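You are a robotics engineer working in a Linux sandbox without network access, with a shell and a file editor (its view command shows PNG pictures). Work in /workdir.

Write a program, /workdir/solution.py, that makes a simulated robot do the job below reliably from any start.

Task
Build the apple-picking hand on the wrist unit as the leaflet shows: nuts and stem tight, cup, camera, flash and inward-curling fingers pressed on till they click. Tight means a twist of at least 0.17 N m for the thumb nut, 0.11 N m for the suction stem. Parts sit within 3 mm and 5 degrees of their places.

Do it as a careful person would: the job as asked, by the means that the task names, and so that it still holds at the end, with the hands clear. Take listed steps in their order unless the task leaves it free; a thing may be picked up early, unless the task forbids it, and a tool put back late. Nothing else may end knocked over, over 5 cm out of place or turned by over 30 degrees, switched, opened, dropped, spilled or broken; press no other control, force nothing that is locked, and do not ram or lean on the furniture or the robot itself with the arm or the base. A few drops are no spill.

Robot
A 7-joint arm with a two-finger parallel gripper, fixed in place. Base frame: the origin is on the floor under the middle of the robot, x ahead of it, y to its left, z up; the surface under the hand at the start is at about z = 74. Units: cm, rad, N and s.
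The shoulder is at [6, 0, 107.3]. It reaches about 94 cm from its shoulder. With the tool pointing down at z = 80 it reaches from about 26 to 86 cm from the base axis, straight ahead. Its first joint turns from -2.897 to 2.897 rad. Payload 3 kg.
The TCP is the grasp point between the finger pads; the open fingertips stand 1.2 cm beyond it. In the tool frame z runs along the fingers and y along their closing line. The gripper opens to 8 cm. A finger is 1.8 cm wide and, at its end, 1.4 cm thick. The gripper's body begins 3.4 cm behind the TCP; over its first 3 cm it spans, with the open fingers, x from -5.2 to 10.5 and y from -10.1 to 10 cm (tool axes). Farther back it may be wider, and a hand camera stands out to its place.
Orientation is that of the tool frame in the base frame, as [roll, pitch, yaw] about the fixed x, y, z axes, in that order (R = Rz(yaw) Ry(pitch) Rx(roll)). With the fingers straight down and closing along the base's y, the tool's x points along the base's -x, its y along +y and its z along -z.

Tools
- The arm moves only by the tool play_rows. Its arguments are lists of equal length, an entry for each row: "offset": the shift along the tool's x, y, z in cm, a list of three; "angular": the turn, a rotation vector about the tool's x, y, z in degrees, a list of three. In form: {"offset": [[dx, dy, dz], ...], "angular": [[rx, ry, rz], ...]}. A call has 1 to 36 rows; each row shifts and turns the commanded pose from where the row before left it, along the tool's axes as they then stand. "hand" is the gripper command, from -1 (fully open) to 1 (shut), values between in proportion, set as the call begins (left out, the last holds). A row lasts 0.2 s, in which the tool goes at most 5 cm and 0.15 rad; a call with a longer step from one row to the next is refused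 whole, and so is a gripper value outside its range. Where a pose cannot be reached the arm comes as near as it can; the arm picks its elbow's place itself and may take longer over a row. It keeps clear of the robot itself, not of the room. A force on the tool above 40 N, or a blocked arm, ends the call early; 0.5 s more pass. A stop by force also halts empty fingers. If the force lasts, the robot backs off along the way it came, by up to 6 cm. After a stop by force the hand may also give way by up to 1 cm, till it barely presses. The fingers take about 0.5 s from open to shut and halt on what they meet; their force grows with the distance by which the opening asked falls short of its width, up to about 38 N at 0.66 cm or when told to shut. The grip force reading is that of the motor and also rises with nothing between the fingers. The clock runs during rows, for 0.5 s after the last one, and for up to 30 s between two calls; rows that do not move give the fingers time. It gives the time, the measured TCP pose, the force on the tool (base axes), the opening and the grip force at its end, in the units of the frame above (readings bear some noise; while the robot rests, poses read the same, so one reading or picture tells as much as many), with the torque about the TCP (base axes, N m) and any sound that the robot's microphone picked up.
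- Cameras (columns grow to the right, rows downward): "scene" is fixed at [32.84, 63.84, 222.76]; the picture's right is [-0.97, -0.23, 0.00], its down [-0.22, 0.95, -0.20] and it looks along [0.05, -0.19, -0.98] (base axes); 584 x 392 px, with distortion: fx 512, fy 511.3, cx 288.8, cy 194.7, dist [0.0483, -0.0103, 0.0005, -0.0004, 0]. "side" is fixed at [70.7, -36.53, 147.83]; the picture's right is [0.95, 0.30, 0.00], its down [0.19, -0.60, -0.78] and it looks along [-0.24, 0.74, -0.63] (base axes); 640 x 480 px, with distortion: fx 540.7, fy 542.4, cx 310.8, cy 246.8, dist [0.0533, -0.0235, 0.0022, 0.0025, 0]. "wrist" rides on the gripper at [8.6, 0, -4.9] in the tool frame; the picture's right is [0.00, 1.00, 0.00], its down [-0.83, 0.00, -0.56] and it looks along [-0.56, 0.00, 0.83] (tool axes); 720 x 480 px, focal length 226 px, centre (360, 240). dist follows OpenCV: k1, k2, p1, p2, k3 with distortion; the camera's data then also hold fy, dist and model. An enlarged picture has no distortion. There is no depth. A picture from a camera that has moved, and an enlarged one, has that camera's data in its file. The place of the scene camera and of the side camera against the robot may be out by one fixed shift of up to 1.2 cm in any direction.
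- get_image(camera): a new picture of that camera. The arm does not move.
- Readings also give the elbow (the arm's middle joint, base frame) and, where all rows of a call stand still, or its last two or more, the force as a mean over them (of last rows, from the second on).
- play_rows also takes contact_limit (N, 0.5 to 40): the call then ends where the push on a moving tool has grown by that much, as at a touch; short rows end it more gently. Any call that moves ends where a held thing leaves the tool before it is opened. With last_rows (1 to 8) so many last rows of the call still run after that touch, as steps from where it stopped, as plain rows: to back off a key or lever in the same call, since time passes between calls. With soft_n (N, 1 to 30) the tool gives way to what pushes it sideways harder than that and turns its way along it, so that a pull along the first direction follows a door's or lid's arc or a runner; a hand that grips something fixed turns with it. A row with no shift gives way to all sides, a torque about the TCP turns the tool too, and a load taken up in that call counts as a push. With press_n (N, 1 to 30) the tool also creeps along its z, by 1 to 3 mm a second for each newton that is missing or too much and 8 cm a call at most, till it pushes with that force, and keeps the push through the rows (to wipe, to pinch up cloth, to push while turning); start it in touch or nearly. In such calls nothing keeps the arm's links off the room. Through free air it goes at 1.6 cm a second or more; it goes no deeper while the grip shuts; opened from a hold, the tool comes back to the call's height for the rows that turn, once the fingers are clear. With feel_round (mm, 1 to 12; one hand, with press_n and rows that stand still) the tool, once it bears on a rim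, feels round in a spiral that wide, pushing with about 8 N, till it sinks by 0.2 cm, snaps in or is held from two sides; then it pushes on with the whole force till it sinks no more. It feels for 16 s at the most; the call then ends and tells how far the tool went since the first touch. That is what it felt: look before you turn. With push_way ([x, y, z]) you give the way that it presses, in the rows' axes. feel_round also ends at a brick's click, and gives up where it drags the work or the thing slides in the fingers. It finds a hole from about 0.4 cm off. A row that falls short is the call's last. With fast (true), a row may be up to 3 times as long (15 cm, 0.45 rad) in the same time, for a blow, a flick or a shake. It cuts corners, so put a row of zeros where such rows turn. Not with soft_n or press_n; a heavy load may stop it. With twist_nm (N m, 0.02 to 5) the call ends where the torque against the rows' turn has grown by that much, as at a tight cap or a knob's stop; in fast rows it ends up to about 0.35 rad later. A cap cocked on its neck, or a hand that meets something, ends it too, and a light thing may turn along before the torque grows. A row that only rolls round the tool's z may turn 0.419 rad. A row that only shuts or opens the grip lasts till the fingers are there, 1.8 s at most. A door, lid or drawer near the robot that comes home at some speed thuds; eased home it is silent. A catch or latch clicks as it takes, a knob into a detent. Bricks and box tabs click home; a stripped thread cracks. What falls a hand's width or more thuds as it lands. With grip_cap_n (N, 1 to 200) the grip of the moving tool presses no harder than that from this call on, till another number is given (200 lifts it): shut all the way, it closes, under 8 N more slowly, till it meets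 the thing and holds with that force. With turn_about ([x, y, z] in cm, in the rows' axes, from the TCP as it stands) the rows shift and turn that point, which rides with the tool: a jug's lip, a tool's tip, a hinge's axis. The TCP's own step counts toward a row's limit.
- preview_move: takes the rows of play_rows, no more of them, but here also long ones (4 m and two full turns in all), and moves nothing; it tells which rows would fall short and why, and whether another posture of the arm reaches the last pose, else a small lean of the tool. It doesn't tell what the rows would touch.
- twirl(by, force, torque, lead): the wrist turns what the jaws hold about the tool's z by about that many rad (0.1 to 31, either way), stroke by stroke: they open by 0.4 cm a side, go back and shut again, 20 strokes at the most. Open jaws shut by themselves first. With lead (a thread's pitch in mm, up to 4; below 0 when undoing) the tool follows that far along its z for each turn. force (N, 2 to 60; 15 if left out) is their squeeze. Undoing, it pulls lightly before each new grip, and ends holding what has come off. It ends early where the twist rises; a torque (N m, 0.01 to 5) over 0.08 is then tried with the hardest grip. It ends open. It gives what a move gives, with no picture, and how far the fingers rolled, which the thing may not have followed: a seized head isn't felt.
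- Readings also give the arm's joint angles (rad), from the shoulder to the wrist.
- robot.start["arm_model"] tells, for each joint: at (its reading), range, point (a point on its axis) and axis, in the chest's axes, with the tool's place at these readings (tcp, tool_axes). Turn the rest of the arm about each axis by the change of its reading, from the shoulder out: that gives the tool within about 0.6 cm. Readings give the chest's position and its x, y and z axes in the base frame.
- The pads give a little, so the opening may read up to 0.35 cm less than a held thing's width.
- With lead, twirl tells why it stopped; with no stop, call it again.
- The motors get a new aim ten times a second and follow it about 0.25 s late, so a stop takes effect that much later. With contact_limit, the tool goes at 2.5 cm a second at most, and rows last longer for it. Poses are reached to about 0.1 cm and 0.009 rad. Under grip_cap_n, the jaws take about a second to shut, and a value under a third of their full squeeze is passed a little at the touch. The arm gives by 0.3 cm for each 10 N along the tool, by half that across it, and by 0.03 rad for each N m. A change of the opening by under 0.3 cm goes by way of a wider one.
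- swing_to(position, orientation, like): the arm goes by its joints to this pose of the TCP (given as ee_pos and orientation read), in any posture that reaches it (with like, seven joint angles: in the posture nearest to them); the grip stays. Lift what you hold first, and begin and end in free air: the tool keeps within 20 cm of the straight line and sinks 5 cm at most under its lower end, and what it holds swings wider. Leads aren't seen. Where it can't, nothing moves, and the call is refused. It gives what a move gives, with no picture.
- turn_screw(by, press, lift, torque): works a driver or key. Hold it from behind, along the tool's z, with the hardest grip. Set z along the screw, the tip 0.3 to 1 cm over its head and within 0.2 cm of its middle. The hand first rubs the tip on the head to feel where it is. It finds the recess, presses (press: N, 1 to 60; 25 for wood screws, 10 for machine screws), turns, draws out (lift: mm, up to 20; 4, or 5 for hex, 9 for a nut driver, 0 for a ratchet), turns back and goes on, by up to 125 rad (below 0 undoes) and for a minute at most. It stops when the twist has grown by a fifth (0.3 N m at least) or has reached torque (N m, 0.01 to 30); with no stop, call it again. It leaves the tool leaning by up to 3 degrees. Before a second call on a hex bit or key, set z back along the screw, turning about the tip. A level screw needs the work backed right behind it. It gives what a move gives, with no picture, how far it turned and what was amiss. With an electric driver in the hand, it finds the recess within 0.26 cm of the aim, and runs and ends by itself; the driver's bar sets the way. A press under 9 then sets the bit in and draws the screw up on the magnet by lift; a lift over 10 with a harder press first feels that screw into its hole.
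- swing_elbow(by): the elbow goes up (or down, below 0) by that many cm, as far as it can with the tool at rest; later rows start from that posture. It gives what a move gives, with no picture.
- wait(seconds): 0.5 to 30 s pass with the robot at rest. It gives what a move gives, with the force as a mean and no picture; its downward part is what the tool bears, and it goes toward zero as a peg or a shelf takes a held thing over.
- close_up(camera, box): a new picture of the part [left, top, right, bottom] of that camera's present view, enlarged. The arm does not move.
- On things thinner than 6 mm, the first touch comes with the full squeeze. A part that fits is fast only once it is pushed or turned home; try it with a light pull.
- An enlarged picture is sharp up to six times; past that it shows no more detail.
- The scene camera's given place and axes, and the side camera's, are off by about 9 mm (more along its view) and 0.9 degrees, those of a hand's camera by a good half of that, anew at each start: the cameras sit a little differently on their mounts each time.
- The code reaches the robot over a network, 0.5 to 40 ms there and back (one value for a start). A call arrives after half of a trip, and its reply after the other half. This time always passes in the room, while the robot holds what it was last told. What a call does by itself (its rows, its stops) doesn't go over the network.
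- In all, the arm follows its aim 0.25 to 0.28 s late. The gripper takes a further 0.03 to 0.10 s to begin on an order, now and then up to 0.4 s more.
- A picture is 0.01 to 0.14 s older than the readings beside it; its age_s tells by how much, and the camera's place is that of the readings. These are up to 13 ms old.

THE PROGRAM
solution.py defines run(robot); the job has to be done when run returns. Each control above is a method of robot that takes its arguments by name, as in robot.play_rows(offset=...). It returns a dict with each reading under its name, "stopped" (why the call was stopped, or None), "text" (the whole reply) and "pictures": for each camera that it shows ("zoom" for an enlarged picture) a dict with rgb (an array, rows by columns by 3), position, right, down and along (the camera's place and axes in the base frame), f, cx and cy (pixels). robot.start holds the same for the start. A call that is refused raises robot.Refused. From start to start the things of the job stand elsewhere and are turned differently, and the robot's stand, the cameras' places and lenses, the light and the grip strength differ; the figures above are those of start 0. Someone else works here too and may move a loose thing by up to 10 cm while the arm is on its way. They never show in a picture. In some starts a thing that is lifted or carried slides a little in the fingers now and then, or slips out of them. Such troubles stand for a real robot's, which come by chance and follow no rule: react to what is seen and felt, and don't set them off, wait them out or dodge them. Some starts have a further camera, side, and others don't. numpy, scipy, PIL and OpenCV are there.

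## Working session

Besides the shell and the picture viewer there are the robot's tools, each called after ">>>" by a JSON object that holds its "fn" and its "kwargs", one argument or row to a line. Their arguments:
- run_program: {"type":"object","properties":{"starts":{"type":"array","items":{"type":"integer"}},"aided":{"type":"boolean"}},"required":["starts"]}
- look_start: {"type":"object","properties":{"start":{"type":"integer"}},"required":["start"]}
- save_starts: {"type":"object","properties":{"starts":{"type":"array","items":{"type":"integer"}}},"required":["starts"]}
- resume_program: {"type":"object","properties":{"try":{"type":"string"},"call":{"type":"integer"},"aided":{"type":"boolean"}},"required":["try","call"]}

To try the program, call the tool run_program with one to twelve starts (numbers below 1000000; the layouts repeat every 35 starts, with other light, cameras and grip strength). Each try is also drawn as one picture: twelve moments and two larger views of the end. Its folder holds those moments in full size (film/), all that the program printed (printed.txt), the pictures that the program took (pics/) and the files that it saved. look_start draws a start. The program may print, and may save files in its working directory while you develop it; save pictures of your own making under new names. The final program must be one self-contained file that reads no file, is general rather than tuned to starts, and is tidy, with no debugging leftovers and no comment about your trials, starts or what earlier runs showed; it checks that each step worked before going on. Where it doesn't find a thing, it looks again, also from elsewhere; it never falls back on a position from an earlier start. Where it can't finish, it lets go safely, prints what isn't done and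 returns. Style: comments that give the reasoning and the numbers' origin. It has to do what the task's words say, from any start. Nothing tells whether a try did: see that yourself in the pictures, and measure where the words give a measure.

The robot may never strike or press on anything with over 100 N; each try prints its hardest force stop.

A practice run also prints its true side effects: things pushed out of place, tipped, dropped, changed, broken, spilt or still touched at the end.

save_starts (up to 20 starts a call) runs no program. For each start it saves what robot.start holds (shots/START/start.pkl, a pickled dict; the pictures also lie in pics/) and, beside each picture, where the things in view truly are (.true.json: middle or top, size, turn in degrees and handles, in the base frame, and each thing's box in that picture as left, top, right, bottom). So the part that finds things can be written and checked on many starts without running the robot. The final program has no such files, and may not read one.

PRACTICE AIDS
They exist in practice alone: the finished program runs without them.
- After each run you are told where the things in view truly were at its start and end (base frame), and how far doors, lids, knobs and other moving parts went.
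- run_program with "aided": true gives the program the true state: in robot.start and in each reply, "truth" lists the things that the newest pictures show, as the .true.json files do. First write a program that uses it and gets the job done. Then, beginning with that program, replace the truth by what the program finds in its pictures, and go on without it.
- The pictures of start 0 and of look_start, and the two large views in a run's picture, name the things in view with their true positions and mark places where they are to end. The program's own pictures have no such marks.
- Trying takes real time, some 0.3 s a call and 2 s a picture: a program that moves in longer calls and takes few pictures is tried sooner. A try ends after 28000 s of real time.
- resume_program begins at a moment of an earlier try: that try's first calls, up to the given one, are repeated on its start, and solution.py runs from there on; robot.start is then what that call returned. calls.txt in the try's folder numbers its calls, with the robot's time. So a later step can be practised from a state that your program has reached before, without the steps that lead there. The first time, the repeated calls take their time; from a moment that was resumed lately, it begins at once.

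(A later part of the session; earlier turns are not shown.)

```bash
cd /workdir; ls; ls dev dev/src; wc -l dev/src/*.py; ls tries 2>/dev/null | tail -20
```

```text
bak
dev
pics
runs
shots
solution.py
start0
dev:
ba0.py
base0.py
build.py
dbg.py
ed.py
exp1.py
exp2.py
fit_parts.py
fit_parts2.py
fit_unit.py
fit_unit2.py
geo.py
lib.py
mont.py
odd.sh
rv.py
scene2.pkl
scene3.pkl
scene6.pkl
shapefit.py
show.sh
src
t_a.py
t_b.py
t_cal.py
t_plan.py
t_stats.py
t_survey.py
t_unit.py
unit.pkl
unit2.pkl
units.pkl
x_drop.py
x_exp.py
x_log.py
x_survey.py

dev/src:
a_geometry.py
b_shapes.py
c_vision.py
d_arm.py
e_scene.py
f_plan.py
g_job.py
  229 dev/src/a_geometry.py
  196 dev/src/b_shapes.py
  284 dev/src/c_vision.py
  216 dev/src/d_arm.py
  212 dev/src/e_scene.py
  380 dev/src/f_plan.py
  484 dev/src/g_job.py
 2001 total
```

```bash
cd /workdir; cp -r dev/src bak/src_0200; cat dev/src/f_plan.py
```

```text
# ---------------------------------------------------------------- planning

# The arm errs by 0.1 cm and the seeing by less; the body and the leaflet are modelled more roughly.
HAND_MARGINS, LEAFLET_MARGIN = np.repeat((0.18, 0.5), 4), 0.8   # for the jaws' and the body's solids
PAD = (0.9, -0.65, 1.2)                                         # half width; from, to along the tool's z
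BODY = np.concatenate(hand_corners())
TALLEST = 11.0                                                  # a standing finger


@dataclass(eq=False)
class Seat:
    """A part's place on the unit.

    guide:  the height at which it meets what leads it there.
    early:  how far over its place it is let go, or stops on its thread.
    click:  whether it is pressed on.
    torque: for a screwed part, the least twist that counts as tight; grip is the TCP's height on it.
    """
    kind: Kind
    pose: np.ndarray
    guide: float
    early: float = 0.0
    click: bool = False
    torque: float = 0.0
    grip: float = 0.0


def seats():
    """The leaflet's steps 2 to 9, in the unit's frame."""
    def out(radius, bearing, z):
        return pose(radius * heading(bearing) + z * Z, yaw=bearing)

    # The gear slides its last 4 mm by itself, since the jaws can't follow between the channels.
    # The screwed parts are gripped so high that the turning jaws pass over their neighbours.
    return ([Seat(GEAR, out(0, 0, DISC_TOP), 10.8, early=0.4)]
            + [Seat(KNUCKLE, out(3.8, a, DISC_TOP), 7.35) for a in CHANNELS]
            + [Seat(COVER, out(0, STUDS[0], 7.45), 10.8)]
            + [Seat(NUT, out(STUD_CIRCLE, a, 8.03), 9.45, early=0.6, torque=0.17, grip=2.85) for a in STUDS]
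            + [Seat(STEM, out(0, 0, 9.65), 10.8, early=0.4, torque=0.11, grip=2.3),
               Seat(CUP, out(0, 0, 11.84), 12.8, click=True),
               Seat(CAMERA, out(-PEG_OUT, 0, BRACKET_TOP), 5.8, click=True),
               Seat(FLASH, out(PEG_OUT, 0, BRACKET_TOP), 5.8, click=True)]
            + [Seat(FINGER, out(4.6, a, 8.2), 9.6, click=True) for a in CHANNELS])


@dataclass(eq=False)
class Grasp:
    pose: np.ndarray        # of the tool, in the part's frame
    width: float
    cost: float = 0.0


@functools.cache
def grasps(kind):
    """All grasps at a kind's holds: from every side round the closing line, at several depths."""
    surface, found = np.r_[kind.shape.edge, kind.shape.face], []
    for middle, line, width, cost in kind.holds:
        for y, pitch, back in itertools.product((line, -line)[:2 if kind.fold else 1],
                                                np.arange(0, 360, 15) * DEG, np.arange(0, 1.6, 0.3)):
            z = rot(pitch * y) @ unit(y[2] * y - Z)
            T = pose(middle - back * z, np.c_[np.cross(y, z), y, z])
            p = apply(inv(T), surface)
            p = p[(np.abs(p[:, 0]) < PAD[0]) & (p[:, 2] > PAD[1]) & (p[:, 2] < PAD[2])]
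            touched = [p[side * p[:, 1] > width / 2 - 0.07] for side in (1, -1)]
            if min(map(len, touched)) < 3:
                continue
            # A firm grasp touches along some length, and not just with the pads' very ends.
            span = min(norm(np.ptp(t[:, ::2], axis=0)) for t in touched)
            depth = min(PAD[2] - t[:, 2].min() for t in touched)
            if span > 0.55 and depth > 0.4:
                found.append(Grasp(T, width, cost + 0.3 * back + 1.5 * max(0, 1.2 - span) + 2 * max(0, 1.1 - depth)))
    return found


@functools.cache
def hand_skin(opening):
    return Shape([(corners, ANY) for corners in jaw_corners(opening) + hand_corners()], step=0.5).skin


@functools.lru_cache(2000)
def swept_hand(narrowest, widest, sweep):
    """The space that the hand takes with its jaws between two openings, moving by sweep in its own axes."""
    solids = [np.r_[a, b] for a, b in zip(jaw_corners(narrowest), jaw_corners(widest))] + hand_corners()
    return Solids([np.r_[corners, corners + sweep] for corners in solids])


def legs(way):
    """Start and run of each leg of a way out, which leads through its offsets and then straight up."""
    corners = [np.zeros(3), *way, way[-1] + 15 * Z]
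    return [(a, b - a) for a, b in zip(corners, corners[1:])]


def link_balls(T, posture):
    """Balls (middles, radii) that cover the wrist and the forearm."""
    ends = [apply(T, -15 * Z), posture.hub, apply(T, -26 * Z), (posture.hub + posture.wrist) / 2]
    forearm = [posture.wrist + (posture.elbow - posture.wrist) * t for t in (0, 0.15, 0.3, 0.45, 0.6)]
    return np.array(ends + forearm), np.array([5.5, 6, 6, 6.5] + [7.5] * 5)


def lean_of(tools):
    """How far tool poses are from pointing straight down."""
    return np.arccos(np.clip(-tools[..., 2, 2], -1, 1))


def lean_cost(lean):
    return 3 * lean + 0.7 * (lean > 0.1)


class Obstacles:
    """The skins of some things near a place, and the table."""

    def __init__(self, things, near, table=-np.inf):
        points = np.concatenate([np.c_[thing.skin, np.full(len(thing.skin), LEAFLET_MARGIN * (thing.kind is LEAFLET))]
                                 for thing in things] + [np.zeros((0, 4))])
        close = norm((points[:, :3] - near)[:, :2]) < 24
        self.points, self.margins = points[close, :3], points[close, 3]
        self.coarse = points[thinned(points[:, :3], 2.0), :3]
        self.table = table

    def _gap(self, solids, T, margins=0.0):
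        corners = apply(T, solids.corners)
        i = np.flatnonzero(self.points[:, 2] > corners[:, 2].min() - 1)
        p = apply(inv(T), self.points[i])
        near = ((p > solids.corners.min(0) - 1.5) & (p < solids.corners.max(0) + 1.5)).all(1)
        return (solids.distances(p[near]) - margins - self.margins[i[near], None]).min(initial=1.0)

    def gap(self, thing):
        return self._gap(thing.kind.shape, thing.pose)

    def hand_gap(self, T, narrowest, widest, way):
        """The room that is left round the hand on that way out, beyond its margins."""
        hand = swept_hand(narrowest, widest, (0, 0, 0))
        gap = min(apply(T, hull.points)[:, 2].min() - self.table - margin
                  for hull, margin in zip(hand.hulls, HAND_MARGINS))
        for start, run in legs(way):
            if gap > 0:
                hand = swept_hand(narrowest, widest, tuple(np.round(run @ T[:3, :3], 1)))
                gap = min(gap, self._gap(hand, shifted(T, start), HAND_MARGINS))
        return gap

    def lets_out(self, thing, way):
        """Whether a part gets out that way, coming no nearer to anything than it is."""
        shape, T = thing.kind.shape, thing.pose
        least = min(0.15, self.gap(thing) - 0.08)
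        if least < -0.35 and thing.upright:     # a peg sticks in it, and that leads straight up
            return len(way) == 1
        return all(self._gap(Solids([np.r_[hull.points, hull.points + run @ T[:3, :3]] for hull in shape.hulls]),
                             shifted(T, start)) > least for start, run in legs(way))

    def links_clear(self, T, posture):
        middles, radii = link_balls(T, posture)
        high = self.coarse[self.coarse[:, 2] > (middles[:, 2] - radii).min() - 1]
        return (middles[:, 2] - radii > self.table + 0.5).all() and (norm(high[:, None] - middles) > radii + 1).all()

    def hides(self, point, eye):
        to_eye, p = eye - point, self.points - point
        share = np.clip(p @ to_eye / (to_eye @ to_eye), 0, 1)
        return (norm(p - share[:, None] * to_eye) < 0.4).any()


@dataclass
class End:
    """The hand at one end of a transfer, and the ways out for the open and for the laden hand."""
    pose: np.ndarray
    part: np.ndarray
    opening: float
    way_open: list
    way_laden: list
    cost: float


@dataclass
class Transfer:
    thing: Thing
    grasp: Grasp
    pick: End
    put: End
    seat: Seat = None       # None where the part is only set down elsewhere


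@dataclass
class Site:
    """Where a part is picked or put: its poses that serve alike, what is round it, its own ways out.

    The hand may lean up to lean there, and stand askew to the part by one of the skews.
    """
    kind: Kind
    poses: np.ndarray
    around: Obstacles
    ways: list
    lean: float
    picking: bool
    skews: tuple = (0.0,)


class Planner:
    """Chooses grasps and ways that keep the hand, the wrist and the part off everything else."""

    def __init__(self, scene, arm):
        self.scene, self.arm = scene, arm
        self.shunned = []   # tool poses that have gone wrong

    def _end(self, site, part, T, grasp):
        """The hand at T on the part in that pose, if there is room for it."""
        around, back = site.around, -T[:3, 2]
        ways = [[4 * Z]] if back[2] > 0.99 else [[4 * back], [4 * Z], [4 * unit(back * (1, 1, 0))]]
        laden = next((way for way in site.ways if around.hand_gap(T, grasp.width, grasp.width, way) > 0), None)
        if laden is None or not around.links_clear(T, self.arm.posture(T[:3, 3], T[:3, 2])):
            return None
        thing = Thing(site.kind, part)
        itself = Obstacles([thing], thing.place)
        cost = (len(laden) > 1) + (site.picking and around.hides(thing.middle, apply(T, (8.6, 0, -9))))
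        in_line = Thing(site.kind, T @ inv(grasp.pose))         # where jaws that stand askew will turn it
        if apart(in_line.pose, part)[1] > DEG and not (around.gap(in_line) > 0 and around.lets_out(in_line, laden)):
            cost += 6
        best = None
        for spare, way in itertools.product((1.6, 0.8), ways):
            opening = min(grasp.width + spare, 8.0)
            gap = around.hand_gap(T, opening, opening, way)
            end = End(T, part, opening, way, laden, cost + 3 * max(0, 0.4 - gap) + 0.5 * (site.picking and spare < 1))
            if gap > 0 and (not best or end.cost < best.cost - 0.1) and itself.hand_gap(T, opening, opening, way) > 0:
                best = end
        return best

    def _best_end(self, site, grasp, bound):
        """The cheapest end for a grasp at a site, if one is cheaper than the bound."""
        arm, options = self.arm, []
        for part, skew in itertools.product(site.poses, site.skews):
            T = part @ grasp.pose
            T[:3, :3] = rot(skew * Z) @ T[:3, :3]
            cost = lean_cost(lean_of(T)) + 5 * abs(skew)
            if lean_of(T) < site.lean and cost < bound and apply(T, BODY)[:, 2].min() > self.scene.table:
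                shunned = sum(d < 1.5 and a < 0.5 for d, a in (apart(T, bad) for bad in self.shunned))
                options.append((cost + arm.strain(T) + 3 * shunned, part, T))
        best = None
        for cost, part, T in sorted(options, key=lambda option: option[0]):
            if cost > bound - 0.3 * bool(best):
                break
            end = self._end(site, part, T, grasp)
            if end and cost + end.cost < bound:
                best, end.cost = end, cost + end.cost
                bound = end.cost
        return best

    def transfer(self, thing, goals, seat=None, lean=62 * DEG, ignoring=(), held=None):
        """The cheapest way to bring a thing to one of those poses, or None.  Held is a grasp in use."""
        scene, up = self.scene, [4 * Z]
        goal, at_pick = Thing(thing.kind, goals[0]), scene.besides(thing, *ignoring)
        at_put = at_pick if seat else scene.besides(thing)
        # On the unit the part is meant to touch what is built; only loose things hinder it there.
        if not Obstacles([t for t in at_put if t.loose or not seat], goal.place).lets_out(goal, up):
            return None
        put_site = Site(thing.kind, goals, Obstacles(at_put, goal.place, scene.table), [up], lean, False)
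        pick_site = Site(thing.kind, thing.pose @ thing.kind.twins(), Obstacles(at_pick, thing.place, scene.table),
                         [up], 62 * DEG, True)
        # Where a part is only taken to a better place, the closing jaws may turn it into line.
        if not seat and thing.kind.fold and goal.upright == thing.upright:
            pick_site.skews = np.radians((0, 15, -15, 28, -28))
        if not held and not pick_site.around.lets_out(thing, up):   # first out sideways from under a bracket
            outward = bearing_of(thing.place - scene.unit.place)
            slides = [[0.3 * Z, 0.3 * Z + 4 * heading(outward + a * DEG)] for a in (0, 30, -30, 60, -60, 90, -90)]
            pick_site.ways = [way for way in slides if pick_site.around.lets_out(thing, way)][:3]

        sites = (put_site,) if held else (put_site, pick_site)
        ranked = []
        for grasp in [held] if held else grasps(thing.kind):
            leans = [lean_of(site.poses @ grasp.pose).min() for site in sites]
            if all(least < site.lean for least, site in zip(leans, sites)):
                ranked.append((grasp.cost + sum(map(lean_cost, leans)), lean_cost(leans[0]), grasp))
        best, bound, patience = None, 30.0, 8
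        for least, least_put, grasp in sorted(ranked, key=lambda entry: entry[0]):
            patience -= bool(best)
            if least > bound - 0.3 or patience < 0:
                break
            pick = None if held else self._best_end(pick_site, grasp, bound - grasp.cost - least_put)
            spent = grasp.cost + (pick.cost if pick else 0)
            put = (held or pick) and self._best_end(put_site, grasp, bound - spent)
            if put:
                best, bound = Transfer(thing, grasp, pick, put, seat), spent + put.cost
        return best

    def free_spots(self, thing):
        """A few spots of bare table in easy reach, far from other things and near to this one."""
        scene = self.scene
        spots = grid(scene.unit.place, 55, 2.0)
        out = norm((spots - self.arm.shoulder)[:, :2])
        spots = spots[(scene.inland(spots) > 8) & (out > 40) & (out < 70)]
        points = np.concatenate([other.skin[::8, :2] for other in scene.besides(thing)])
        room = np.array([norm(points - spot[:2]).min() for spot in spots])
        worth = np.where(room > 4, np.minimum(room, 14) - 0.08 * norm(spots - thing.place), -np.inf)
        chosen = []
        while len(chosen) < 3 and worth.max(initial=-np.inf) > -np.inf:
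            chosen.append(spots[np.argmax(worth)])
            worth[norm(spots - chosen[-1]) < 10] = -np.inf
        return chosen

    def parking(self, thing, downs=(-Z,), **terms):
        """A transfer that sets a thing down on a free spot, with one of those sides down.

        A lying part is pointed away from the robot, since the wrist can stand it up from there.
        """
        for down, spot in itertools.product(downs, self.free_spots(thing)):
            rest = thing.kind.rest(down)
            goals = pose(spot) @ yaws(24) @ shifted(rest, -apply(rest, thing.kind.shape.middle) * (1, 1, 0))
            outward = goals[:, :3, 2] @ unit((spot - self.arm.shoulder) * (1, 1, 0))
            plan = self.transfer(thing, goals[outward >= 0.7 * outward.max() - 1e-3], **terms)
            if plan:
                return plan
        return None

    def _hinders(self, other, plan):
        """Whether the hand or the part would meet that other thing in a transfer."""
        for end in (plan.pick, plan.put):
            alone, T = Obstacles([other], end.pose[:3, 3]), end.pose
            if not (alone.links_clear(T, self.arm.posture(T[:3, 3], T[:3, 2]))
                    and alone.hand_gap(T, end.opening, end.opening, end.way_open) > 0
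                    and alone.hand_gap(T, plan.grasp.width, plan.grasp.width, end.way_laden) > 0
                    and alone.lets_out(Thing(plan.thing.kind, end.part), end.way_laden)):
                return True
        return False

    def _or_clearing(self, attempt, waiting):
        """The attempt's transfer; or, if loose parts stand in its way, one that takes one of them away."""
        plan = attempt(())
        loose = [thing for thing in self.scene.besides(*waiting) if thing.loose]
        for some in ([thing for thing in loose if thing.kind is FINGER], loose):
            bold = attempt(some) if plan is None and some and len(waiting) < 3 else None
            for thing in some if bold else ():
                if plan is None and self._hinders(thing, bold):
                    plan = self._clearing(thing, waiting)
        return plan

    def _clearing(self, thing, waiting):
        return self._or_clearing(lambda ignoring: self.parking(thing, [-Z] + thing.sides(), ignoring=ignoring),
                                 waiting + [thing])

    def next_transfer(self, thing, seat, target):
        """The next move toward seating that thing: the seating itself, or a move that prepares it."""
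        if seat.torque:                         # the hand must be free to turn all round the thread
            tools = [pointing_down(apply(target, seat.grip * Z), a) for a in np.arange(24) * TURN / 24]
            for other in self.scene.besides(thing):
                alone = Obstacles([other], target[:3, 3])
                if other.loose and min(alone.hand_gap(T, 2.0, 4.0, [Z]) for T in tools) < 0:
                    return self._clearing(other, [thing])
        goals = shifted(target, seat.early * Z) @ thing.kind.twins()
        # A part that can't go on as it is gripped is stood up on the table first,
        # and one that can't be stood up from where it lies is laid down better.
        attempts = (lambda ignoring: self.transfer(thing, goals, seat, 32 * DEG, ignoring),
                    lambda ignoring: self.parking(thing, ignoring=ignoring),
                    lambda ignoring: self.transfer(thing, goals, seat, ignoring=ignoring),
                    lambda ignoring: self.parking(thing, thing.sides(), ignoring=ignoring))
        for attempt in attempts:
            plan = self._or_clearing(attempt, [thing])
            if plan:
                return plan
        return None

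    def safe_heights(self, path, opening, held=None, in_hand=None):
        """For each pose of a path, a height of the TCP at which all passes 1.5 cm over everything."""
        scene, cell, half = self.scene, 0.5, 200
        origin = scene.unit.place[:2] - half * cell

        def cells(points):
            return tuple(np.clip((points[:, :2] - origin) / cell, 0, 2 * half - 1).astype(int).T)

        # The floor of this map lies over any part, since one may have been moved unseen.
        tops = np.full((2 * half, 2 * half), scene.table + TALLEST, np.float32)
        for thing in scene.besides(held):
            np.maximum.at(tops, cells(thing.skin), thing.skin[:, 2])
        tops = cv2.dilate(tops, cv2.getStructuringElement(cv2.MORPH_ELLIPSE, (11, 11))) + 1.5
        carried = np.r_[hand_skin(round(opening * 2) / 2), apply(in_hand, held.kind.shape.skin) if held else [Z]]
        underside = np.r_[lathe((0.9, -0.45), (0.5, -0.9), n=12), [-Z]]
        heights = []
        for T in path:
            middles, radii = link_balls(T, self.arm.posture(T[:3, 3], T[:3, 2]))
            points = np.r_[apply(T, carried), (middles[:, None] + radii[:, None, None] * underside).reshape(-1, 3)]
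            heights.append(T[2, 3] + (tops[cells(points)] - points[:, 2]).max())
        return np.array(heights)
```

```bash
cd /workdir; cat dev/src/g_job.py
```

```text
# ---------------------------------------------------------------- the job

TABLE_GUESS = 74.0      # from the robot's description; the survey measures the true height
TOUCH = 5               # N; the least push that stands clear of the force sensor's noise while moving
EMPTY = 0.4             # jaws that are shut further hold nothing; the thinnest hold is 1 cm
SPARE_TWIST = 0.04      # N m beyond the least; three times the error of four readings' mean
PITCH = 0.1             # of the threads: a nut sinks 0.6 cm in about 35 rad


class Job:
    """Surveys the table and builds the parts in, one after the other."""

    def __init__(self, robot):
        self.arm = Arm(robot)
        self.scene = self.planner = None
        self.held = self.in_hand = None         # the thing in the jaws, and its pose in the tool frame
        self.first_sight = None                 # the jaws' width then, its likeness, and the seeing's error
        self.doubts = []                        # what could not be made sure of
        self.built = []                         # (seat, thing) for each step that is done

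    # -- getting about

    def must(self, ran, doing):
        if not ran:
            raise Trouble(f'stopped while {doing}: {self.arm.stopped}')

    def travel(self, goal, opening=None):
        """Takes the hand up, over everything, and to the goal or as near above it as is safe."""
        arm = self.arm
        path = arm.swing(arm.aim, goal)
        heights = self.planner.safe_heights(path, max(arm.width, opening or 0), self.held, self.in_hand)
        heights[[0, -1]] = np.maximum(heights[[0, -1]], (arm.aim[2, 3], goal[2, 3]))
        heights = np.minimum(np.maximum.accumulate(heights), np.maximum.accumulate(heights[::-1])[::-1])
        path = [shifted(T, (height - T[2, 3]) * Z) for T, height in zip(path, heights)]
        if heights[0] > arm.aim[2, 3] + 0.3:
            self.must(arm.move(shifted(arm.aim, (heights[0] - arm.aim[2, 3]) * Z), step=2.5), 'rising')
        rows = arm.paced(path[1:])
        self.must(arm.play(rows + rows[-1:], opening), 'travelling')

    def feel_along(self, poses, doing):
        """Goes through those poses slowly, and stops at any touch."""
        for T in poses:
            self.must(self.arm.move(T, contact_limit=TOUCH), doing)

    def look_from(self, point, bearing, out=11, up=36, pitch=20 * DEG):
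        """Takes the camera that far out from a point toward a bearing, and that far above it."""
        T = pointing_down((0, 0, 0), bearing, pitch)
        eye = point + out * heading(bearing) + up * Z
        self.travel(self.arm.eased(shifted(T, eye - (T @ CAMERA_ON_TOOL)[:3, 3])), 8.0)

    # -- finding things

    def find_the_unit(self):
        """It shows in the first picture as a rule; else the hand looks all round."""
        arm = self.arm
        view = arm.view(arm.robot.start['pictures']['wrist'], np.r_[arm.at[:2, 3], TABLE_GUESS])
        for bearing in np.radians((0, 50, 100, -50, -100, 0)):
            found = find_unit(view, arm.shoulder, TABLE_GUESS)
            if found:
                self.scene = Scene(found)
                self.planner = Planner(self.scene, arm)
                return
            below = np.r_[arm.shoulder[:2], TABLE_GUESS] + 58 * heading(bearing)
            arm.play(arm.paced(arm.swing(arm.aim, pointing_down(below + 40 * Z, bearing + np.pi, 15 * DEG))))
            view = arm.look(below + lathe((60, 0)))
        raise Trouble('the wrist unit is nowhere to be seen')

    def tour(self):
        """Pictures of the whole table from its front and its back, and of the unit from each station.

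        The low stations hold the tool at another angle, which tells the table's height
        from the camera's place on the hand.
        """
        scene, arm = self.scene, self.arm
        tiles, close, wide = [], [], []
        for side in (-1, 1):
            bearing = bearing_of(scene.unit.pose[:3, 1] * side)
            for x, low in ((28, False), (-6, False), (-40, False), (0, True))[::-side]:
                x += 12 * (side > 0 and not low)
                self.look_from(scene.at(x, 0), bearing, **dict(out=14, up=22, pitch=-20 * DEG) if low else {})
                reach = 20 if low else 29
                tiles.append(arm.look(apply(scene.unit.pose, box(x - reach, x + reach, -22, 22, 0, 0))))
                close.append(arm.look(scene.unit.corners, 0.5))
                if abs(x) < 10 and not low:
                    wide.append(arm.look(apply(scene.unit.pose, box(-40, 40, -22, 30, 0, 15))))
        return tiles, close, wide

    def survey(self):
        scene = self.scene
        tiles, close, wide = self.tour()
        if not scene.calibrate(close):
            raise Trouble('the wrist unit could not be measured')
        scene.trace_table(tiles + wide)
        scene.find_leaflet(tiles + wide)
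        for least in (SURE, LIKELY):
            scene.discover(tiles, scene.unit.place, 62, least)

    def seek(self, kind, near=None):
        """Looks for one more thing of that kind: round a place from three sides, then everywhere."""
        scene, arm = self.scene, self.arm

        def found(views, middle, radius, levels):
            return any(thing.kind is kind for least in levels for thing in scene.discover(views, middle, radius, least))

        views = []
        for turn in (np.pi, np.pi / 2, -np.pi / 2) if near is not None else ():
            near = np.r_[near[:2], scene.table]
            self.look_from(near, bearing_of(near - arm.shoulder) + turn, out=10, up=28)
            views.append(arm.look(near + lathe((17, 0), (12, TALLEST))))
            if found(views, near, 17, (SURE, LIKELY)[:1 + (len(views) == 3)]):
                return True
        tiles, close, _ = self.tour()
        self.forget_moved(tiles)
        return (found(tiles, scene.unit.place, 62, (SURE, LIKELY))
                or scene.rummage(kind, close[1:-1], scene.unit.place, 16)
                or near is not None and scene.rummage(kind, views, near, 17)
                or found(tiles, scene.unit.place, 62, (GONE + 0.05,)))

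    def refit(self, thing, views):
        """Corrects a loose thing's pose by new pictures.  Tells whether it may still be where it was."""
        ways = LEVEL if thing.kind.fold or not thing.upright else SLIDE
        score, sights, T = best_fit(thing.kind, [thing.pose], views, self.scene.besides(thing), ways)
        if sights > 0.3 and score > GONE:
            thing.pose = T
        return sights <= 0.3 or score > GONE

    def forget_moved(self, views, near=None):
        """Drops the loose things that the pictures don't bear out from the scene, and returns them."""
        moved = []
        for thing in self.scene.things:
            if thing.loose and (near is None or norm((thing.place - near)[:2]) < 20):
                score, sights = likeness(thing, views, self.scene.besides(thing))
                if sights > 0.5 and score < LIKELY and not self.refit(thing, views):
                    moved.append(thing)
        self.scene.things = self.scene.besides(*moved)
        return moved

    def lost(self, things, where=None):
        """Finds things again that are not where they were; what was planned with them is void."""
        self.scene.things = self.scene.besides(*things)
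        for thing in things:
            if thing.kind in self.scene.missing():
                self.seek(thing.kind, thing.place if where is None else where)
        raise Trouble(' and '.join(f'a {thing.kind.name}' for thing in things) + ' had to be found again')

    # -- taking

    def approach(self, plan):
        """Brings the open hand before the part, looking twice on the way.  Returns the grasp's pose."""
        arm, thing, end = self.arm, plan.thing, plan.pick
        planned = thing.pose
        self.travel(shifted(end.pose, end.way_open[-1]), end.opening)
        moved = self.forget_moved([arm.look(thing.place + lathe((16, 0), (10, TALLEST)))], thing.place)
        if moved:
            self.lost(moved)
        self.feel_along([shifted(end.pose, end.way_open[-1])], 'coming down')
        if not self.refit(thing, [arm.look(thing.corners, 1.0)]):
            self.lost([thing])
        T = thing.pose @ inv(planned) @ end.pose
        shift, turn = apart(T, end.pose)
        if shift > 0.4 or turn > 5 * DEG:
            raise Trouble(f'the {thing.kind.name} has shifted')
        return T

    def grip(self, plan, T):
        """Goes in to T along the planned way and shuts the jaws on the part."""
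        arm, end = self.arm, plan.pick
        try:
            self.must(arm.home_in(T, contact_limit=TOUCH), 'reaching in')
            arm.rest(4, opening=0.0, grip_cap_n=200)
            # The pads give by up to 0.35 cm; a part that is gripped askew reads wider.
            if not plan.grasp.width - 0.5 < arm.width < end.opening - 0.3:
                raise Trouble(f'the jaws did not close on the {plan.thing.kind.name}')
        except Trouble:
            self.planner.shunned.append(T)
            arm.rest(4, opening=end.opening)
            arm.move(shifted(T, end.way_open[-1]))
            raise

    def size_up(self, plan):
        """Sees how the part sits in the jaws, which have centred it and, unless it jams, turned it into line."""
        arm, thing = self.arm, plan.thing
        views, others = [arm.look(thing.corners, 1.5)], self.scene.besides(thing)
        in_line = arm.at @ inv(plan.grasp.pose)
        starts = [shifted(in_line, (thing.pose - in_line)[2, 3] * Z), thing.pose]
        if arm.width > plan.grasp.width + 0.05:
            starts.reverse()
        ways = FREE if not thing.upright else LEVEL if thing.kind.fold else SLIDE
        score, sights, T = best_fit(thing.kind, starts, views, others, ways, SURE + 0.1)
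        seen = sights > 0.3 and score > GONE
        thing.pose = T if seen else starts[0]
        self.held, self.in_hand = thing, inv(arm.at) @ thing.pose
        score, _, T = best_fit(thing.kind, [thing.pose], views, others, self.slides())
        error = inv(arm.at) @ T @ inv(self.in_hand)
        self.first_sight = (arm.width, min(score, 0.8), error) if seen else (arm.width, 0.7, pose())

    def take(self, plan):
        """Picks the part up.  One that catches on something is put back."""
        arm = self.arm
        plan.thing.pose = plan.pick.part        # of the poses that look alike, the one that the plan counts with
        self.grip(plan, self.approach(plan))
        self.size_up(plan)
        start = arm.aim
        try:
            self.feel_along([shifted(start, offset) for offset in plan.pick.way_laden], 'lifting')
        except Trouble:
            if arm.width > EMPTY:
                self.planner.shunned.append(start)
                arm.move(start, contact_limit=TOUCH)
                self.let_go(plan.pick)
            raise

    # -- carrying

    def slides(self):
        """The ways in which the held part can move between the pads."""
        x, y, z = self.arm.at[:3, :3].T
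        lever = self.held.middle - self.arm.at[:3, 3]
        ways = [np.r_[x, 0, 0, 0], np.r_[z, 0, 0, 0], np.r_[np.cross(y, lever), y]]
        return np.array(ways + [np.r_[0, 0, 0, self.held.pose[:3, 2]]] * (self.held.kind is COVER))

    def check_hold(self, plan):
        """Sees whether the part has slid in the fingers, and if so how it sits now.

        One picture misjudges distance and tilt a little.  So the pose is kept while the part
        shows in the same spot, and else corrected by the error that the first picture showed.
        """
        arm, thing = self.arm, self.held
        thing.pose = arm.at @ self.in_hand
        width, first_score, error = self.first_sight
        if abs(arm.width - width) > 0.12:       # it was jammed askew, and has come into line
            return self.size_up(plan)
        views, others = [arm.look(thing.corners, 1.5)], self.scene.besides(thing)
        score, _, T = best_fit(thing.kind, [thing.pose], views, others, np.c_[arm.at[:3, :2].T, np.zeros((2, 3))])
        if score > first_score - 0.12 and apart(T, thing.pose)[0] < 0.1:
            return
        starts = [arm.at @ pose((x, 0, z), rot(pitch * Y)) @ error @ self.in_hand
                  for pitch, x, z in itertools.product((0, 0.2, -0.2, 0.5, -0.5), (0, 0.7, -0.7), (0, 0.7, -0.7))]
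        score, _, T = best_fit(thing.kind, starts, views, others, self.slides(), first_score - 0.08)
        if score < GONE:
            raise Trouble(f'the {thing.kind.name} is not seen in the fingers')
        self.in_hand = inv(error) @ inv(arm.at) @ T
        thing.pose = arm.at @ self.in_hand

    def carry(self, plan):
        """Brings the part over where it is to go.  Returns the plan, made anew if the part has slid."""
        arm, thing = self.arm, plan.thing
        for _ in range(4):
            goal, seat = plan.put.part, plan.seat
            above = shifted(goal, (self.scene.table + seat.guide - goal[2, 3] + 1.5 if seat else 2.0) * Z)
            self.travel(above @ inv(self.in_hand))
            if not arm.move(above @ inv(self.in_hand), contact_limit=TOUCH):
                self.must(arm.move(shifted(arm.aim, 1.5 * Z)), 'carrying')
            self.check_hold(plan)
            shift, turn = apart(goal @ inv(self.in_hand), plan.put.pose)
            if shift < 0.3 and turn < 4 * DEG:
                return plan
            held = Grasp(inv(self.in_hand), plan.grasp.width)
            plan = (seat and self.planner.transfer(thing, goal @ thing.kind.twins(), seat, held=held)
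                    or self.planner.parking(thing, (-Z,) + thing.kind.lies, held=held))
            if not plan:
                break
        raise Trouble(f'the {thing.kind.name} sits badly in the fingers')

    def height_over(self, goal):
        return (self.arm.at @ self.in_hand)[2, 3] - goal[2, 3]

    def unload(self):
        """Aims the tool at where it is, so that it pushes on nothing."""
        arm = self.arm
        arm.move(pose(arm.at[:3, 3], arm.aim[:3, :3]))

    def let_go(self, end):
        arm, thing = self.arm, self.held
        self.unload()
        thing.pose = arm.at @ self.in_hand
        arm.rest(4, opening=end.opening)
        self.held, start = None, arm.aim
        self.feel_along([shifted(start, offset) for offset in end.way_open], 'drawing back')

    def park(self, plan):
        """Sets the part down on the table and sees that it stays as it was put."""
        arm, thing, goal = self.arm, plan.thing, plan.put.part
        if arm.home_in(shifted(goal, 0.6 * Z) @ inv(self.in_hand), contact_limit=TOUCH):
            arm.move(shifted(arm.aim, -0.9 * Z), step=0.1, contact_limit=2.5)
        self.let_go(plan.put)
        thing.pose = goal
        if not self.refit(thing, [arm.look(thing.corners, 1.0)]):
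            self.lost([thing])

    def abandon(self):
        """Gets rid of whatever is in the jaws, gently and on a free spot, and finds it again."""
        arm, thing, scene = self.arm, self.held, self.scene
        back = thing.place - arm.at[:3, 3]      # a fall is noticed late, so it lies some way back
        where = arm.at[:3, 3] + unit(back) * min(norm(back) / 2, 10)
        if arm.width > EMPTY:
            where = self.planner.free_spots(thing)[0]
            self.travel(pose(where, arm.aim[:3, :3]))
            arm.move(pose(where + Z, arm.aim[:3, :3]), step=0.3, contact_limit=3)
            self.unload()
            arm.rest(4, opening=min(arm.width + 2, 8.0))
        self.held = None
        scene.things.remove(thing)
        self.seek(thing.kind, where)

    # -- building in

    def lower(self, seat, goal):
        """Leads the part down its guide; tells whether it got to where it rests, or is pressed from."""
        arm, foot = self.arm, self.in_hand[:3, 3]
        above = shifted(goal, (self.scene.table + seat.guide + 0.3 - goal[2, 3]) * Z) @ inv(self.in_hand)
        if not arm.home_in(above, foot, contact_limit=TOUCH):
            return False
        beyond = 0.3 if seat.click or seat.torque else 0.0 if seat.early else 0.15
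        enough = 0.5 if seat.click else 0.25    # whatever could catch a part lies higher than that
        for limit in (4, 8, 14, None, 8):
            if limit:
                arm.move(shifted(arm.aim, -(self.height_over(goal) + beyond) * Z), step=0.15, contact_limit=limit)
            else:                               # it bears on the guide's rim
                arm.rest(10, press_n=8, feel_round=3, push_way=(-Z @ arm.at[:3, :3]).tolist())
            if self.height_over(goal) < enough:
                return True
            self.unload()                       # this also gives way to a chamfer's sideways push
        return False

    def press(self):
        """Presses ever harder till the part clicks; one that wasn't heard to is tried with a light pull."""
        arm = self.arm
        for force in (10, 20, 30):
            arm.rest(5, press_n=force, push_way=(-Z @ arm.at[:3, :3]).tolist())
            if any('snap' in sound for sound in arm.heard):
                return True
        self.unload()
        return not arm.move(shifted(arm.aim, 0.3 * Z), step=0.05, contact_limit=2.5)

    def measure(self, thing, target):
        """How far above its place a part sits, by new pictures; None if it isn't seen on its guide."""
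        arm = self.arm
        for turn in (0, 2, -2):
            if turn:
                self.travel(arm.eased(arm.aim @ pose(yaw=turn)))
            view = arm.look(apply(target, thing.kind.shape.corners), 1.5)
            score, sights, T = best_fit(thing.kind, [shifted(target, z * Z) for z in (0, 0.6, 1.2)], [view],
                                        self.scene.besides(thing), RAISED, SURE + 0.15)
            # The distance holds to 0.3 cm only, but the guide keeps the part within 0.05 cm of its axis.
            off, ray = (T - target)[:3, 3], unit(apply(T, thing.kind.shape.middle) - view.eye)
            along = -(off[:2] @ ray[:2]) / (ray[:2] @ ray[:2] + (0.05 / 0.3) ** 2)
            height = off[2] + along * ray[2]
            if sights > 0.3 and score > GONE and norm((off + along * ray)[:2]) < 0.3 and height > -0.3:
                thing.pose = shifted(T, (along if height > 0.25 else -off[2] / ray[2]) * ray)
                return height
        return None

    def tighten(self, least):
        """Turns on in small steps with the hardest grip; returns the most twist that the part has borne.

        A twist that stays while the arm rests proves the part that tight.  Near 0.2 N m the
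        pads begin to slip, and bite anew on each of the head's flats, 0.75 rad apart.
        """
        arm, borne = self.arm, 0.0
        arm.rest(5, opening=0.0, grip_cap_n=200)
        while borne < least + SPARE_TWIST and arm.last_joint < arm.roll_range[1] - 0.2:
            self.must(arm.roll(0.06), 'tightening')
            if arm.reply['wrist_torque'][2] > least + SPARE_TWIST - 0.02:
                borne = max(borne, arm.twist(4))
        return borne

    def turn_down(self, seat, thing, target):
        """Runs a screwed part down its thread and tightens it; tells whether it is surely tight.

        The strokes are as long as the wrist allows.  Their grip is so light that it slips
        rather than overtighten the part.
        """
        arm, opening = self.arm, thing.kind.holds[0][2] + 0.8
        first, last = arm.roll_range + (0.15, -0.15)
        T = arm.rolled(np.r_[target[:2, 3], thing.pose[2, 3] + seat.grip], -Z, first + 0.2)
        self.travel(T, opening)
        self.must(arm.home_in(T, contact_limit=TOUCH), 'coming down')
        for _ in range(10):
            arm.rest(5, opening=0.0, grip_cap_n=8)
            if not arm.roll(last - arm.last_joint, PITCH, twist_nm=0.06) and 'torque' in arm.stopped:
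                break
            arm.roll(first - arm.last_joint, wait=2, opening=opening)
        arm.roll(min(0, last - 2.5 - arm.last_joint), wait=2, opening=opening)      # room for three flats
        borne = self.tighten(seat.torque)
        arm.rest(4, opening=opening)
        self.feel_along([shifted(arm.aim, 4 * Z)], 'drawing back')
        return borne > seat.torque + SPARE_TWIST / 2

    def build_in(self, plan):
        """Puts the held part on its guide, makes it fast, and sees that it sits in its place."""
        arm, thing, seat = self.arm, plan.thing, plan.seat
        goal = plan.put.part
        target = shifted(goal, -seat.early * Z)
        arm.heard.clear()
        if not (self.lower(seat, goal) and (not seat.click or self.press())):
            self.planner.shunned.append(plan.put.pose)
            self.unload()
            arm.move(shifted(arm.aim, (self.scene.table + seat.guide + 1.5 - (arm.at @ self.in_hand)[2, 3]) * Z),
                     step=0.3)
            return False
        self.let_go(plan.put)
        height, tight = self.measure(thing, target), not seat.torque
        for _ in range(3):
            if seat.torque and height is not None and not (tight and height < 0.25):
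                tight = self.turn_down(seat, thing, target)
                height = self.measure(thing, target)
        if height is None:
            self.lost([thing], target[:3, 3])
        if height > 0.25 and not (seat.click or seat.torque):
            raise Trouble(f'the {thing.kind.name} is not home')
        # What has clicked, or is on its thread, can't be taken off again without force.
        if seat.torque and (height > 0.25 or not tight):
            self.doubts.append(f'A {thing.kind.name} could not be shown to be down and tight.')
        thing.loose = False
        self.built.append((seat, thing))
        return True

    def target_of(self, seat):
        """A finger follows its knuckle, which has some play in its channel."""
        target = self.scene.unit.pose @ seat.pose
        if seat.kind is FINGER:
            knuckle = min(self.scene.of_kind(KNUCKLE), key=lambda thing: norm(thing.place - target[:3, 3]))
            target = pose(np.r_[apply(knuckle.pose, 0.8 * X)[:2], target[2, 3]], target[:3, :3])
        return target

    def next_plan(self, seat):
        """The next transfer for a step.  Standing parts go first, and of them those nearest the unit."""
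        scene = self.scene
        if not any(thing.loose for thing in scene.of_kind(seat.kind)):
            self.seek(seat.kind)
        loose = [thing for thing in scene.of_kind(seat.kind) if thing.loose]
        for thing in sorted(loose, key=lambda thing: norm(thing.place - scene.unit.place)):
            plan = self.planner.next_transfer(thing, seat, self.target_of(seat))
            if plan:
                return plan
        raise Trouble(f'no {seat.kind.name} can be reached' if loose else f'no {seat.kind.name} was found')

    def attempt(self, seat):
        """Makes one transfer toward a step; tells whether the step is done."""
        plan = self.next_plan(seat)
        self.take(plan)
        for _ in range(3):
            plan = self.carry(plan)
            if not plan.seat:
                self.park(plan)
                return False
            if self.build_in(plan):
                return True
        raise Trouble(f'the {seat.kind.name} would not go on')

    def step(self, seat):
        for _ in range(16):
            try:
                if self.held:
                    self.abandon()
                if self.attempt(seat):
                    return True
            except Trouble as trouble:
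                print(f'{seat.kind.name}: {trouble}')
        return False

    def finish(self):
        """Leaves the jaws empty and the hand high over the table's front."""
        if self.held:
            self.abandon()
        self.look_from(self.scene.at(0, -10), bearing_of(-self.scene.unit.pose[:3, 1]))


def run(robot):
    job, steps = Job(robot), seats()
    try:
        job.find_the_unit()
        job.survey()
        for seat in steps:
            if not job.step(seat):
                break
        job.finish()
    except Trouble as trouble:
        print(trouble)
    left = [seat.kind.name for seat in steps[len(job.built):]]
    print('Not done: ' + ', '.join(left) if left else 'The hand is built.', *job.doubts, sep='\n')
```

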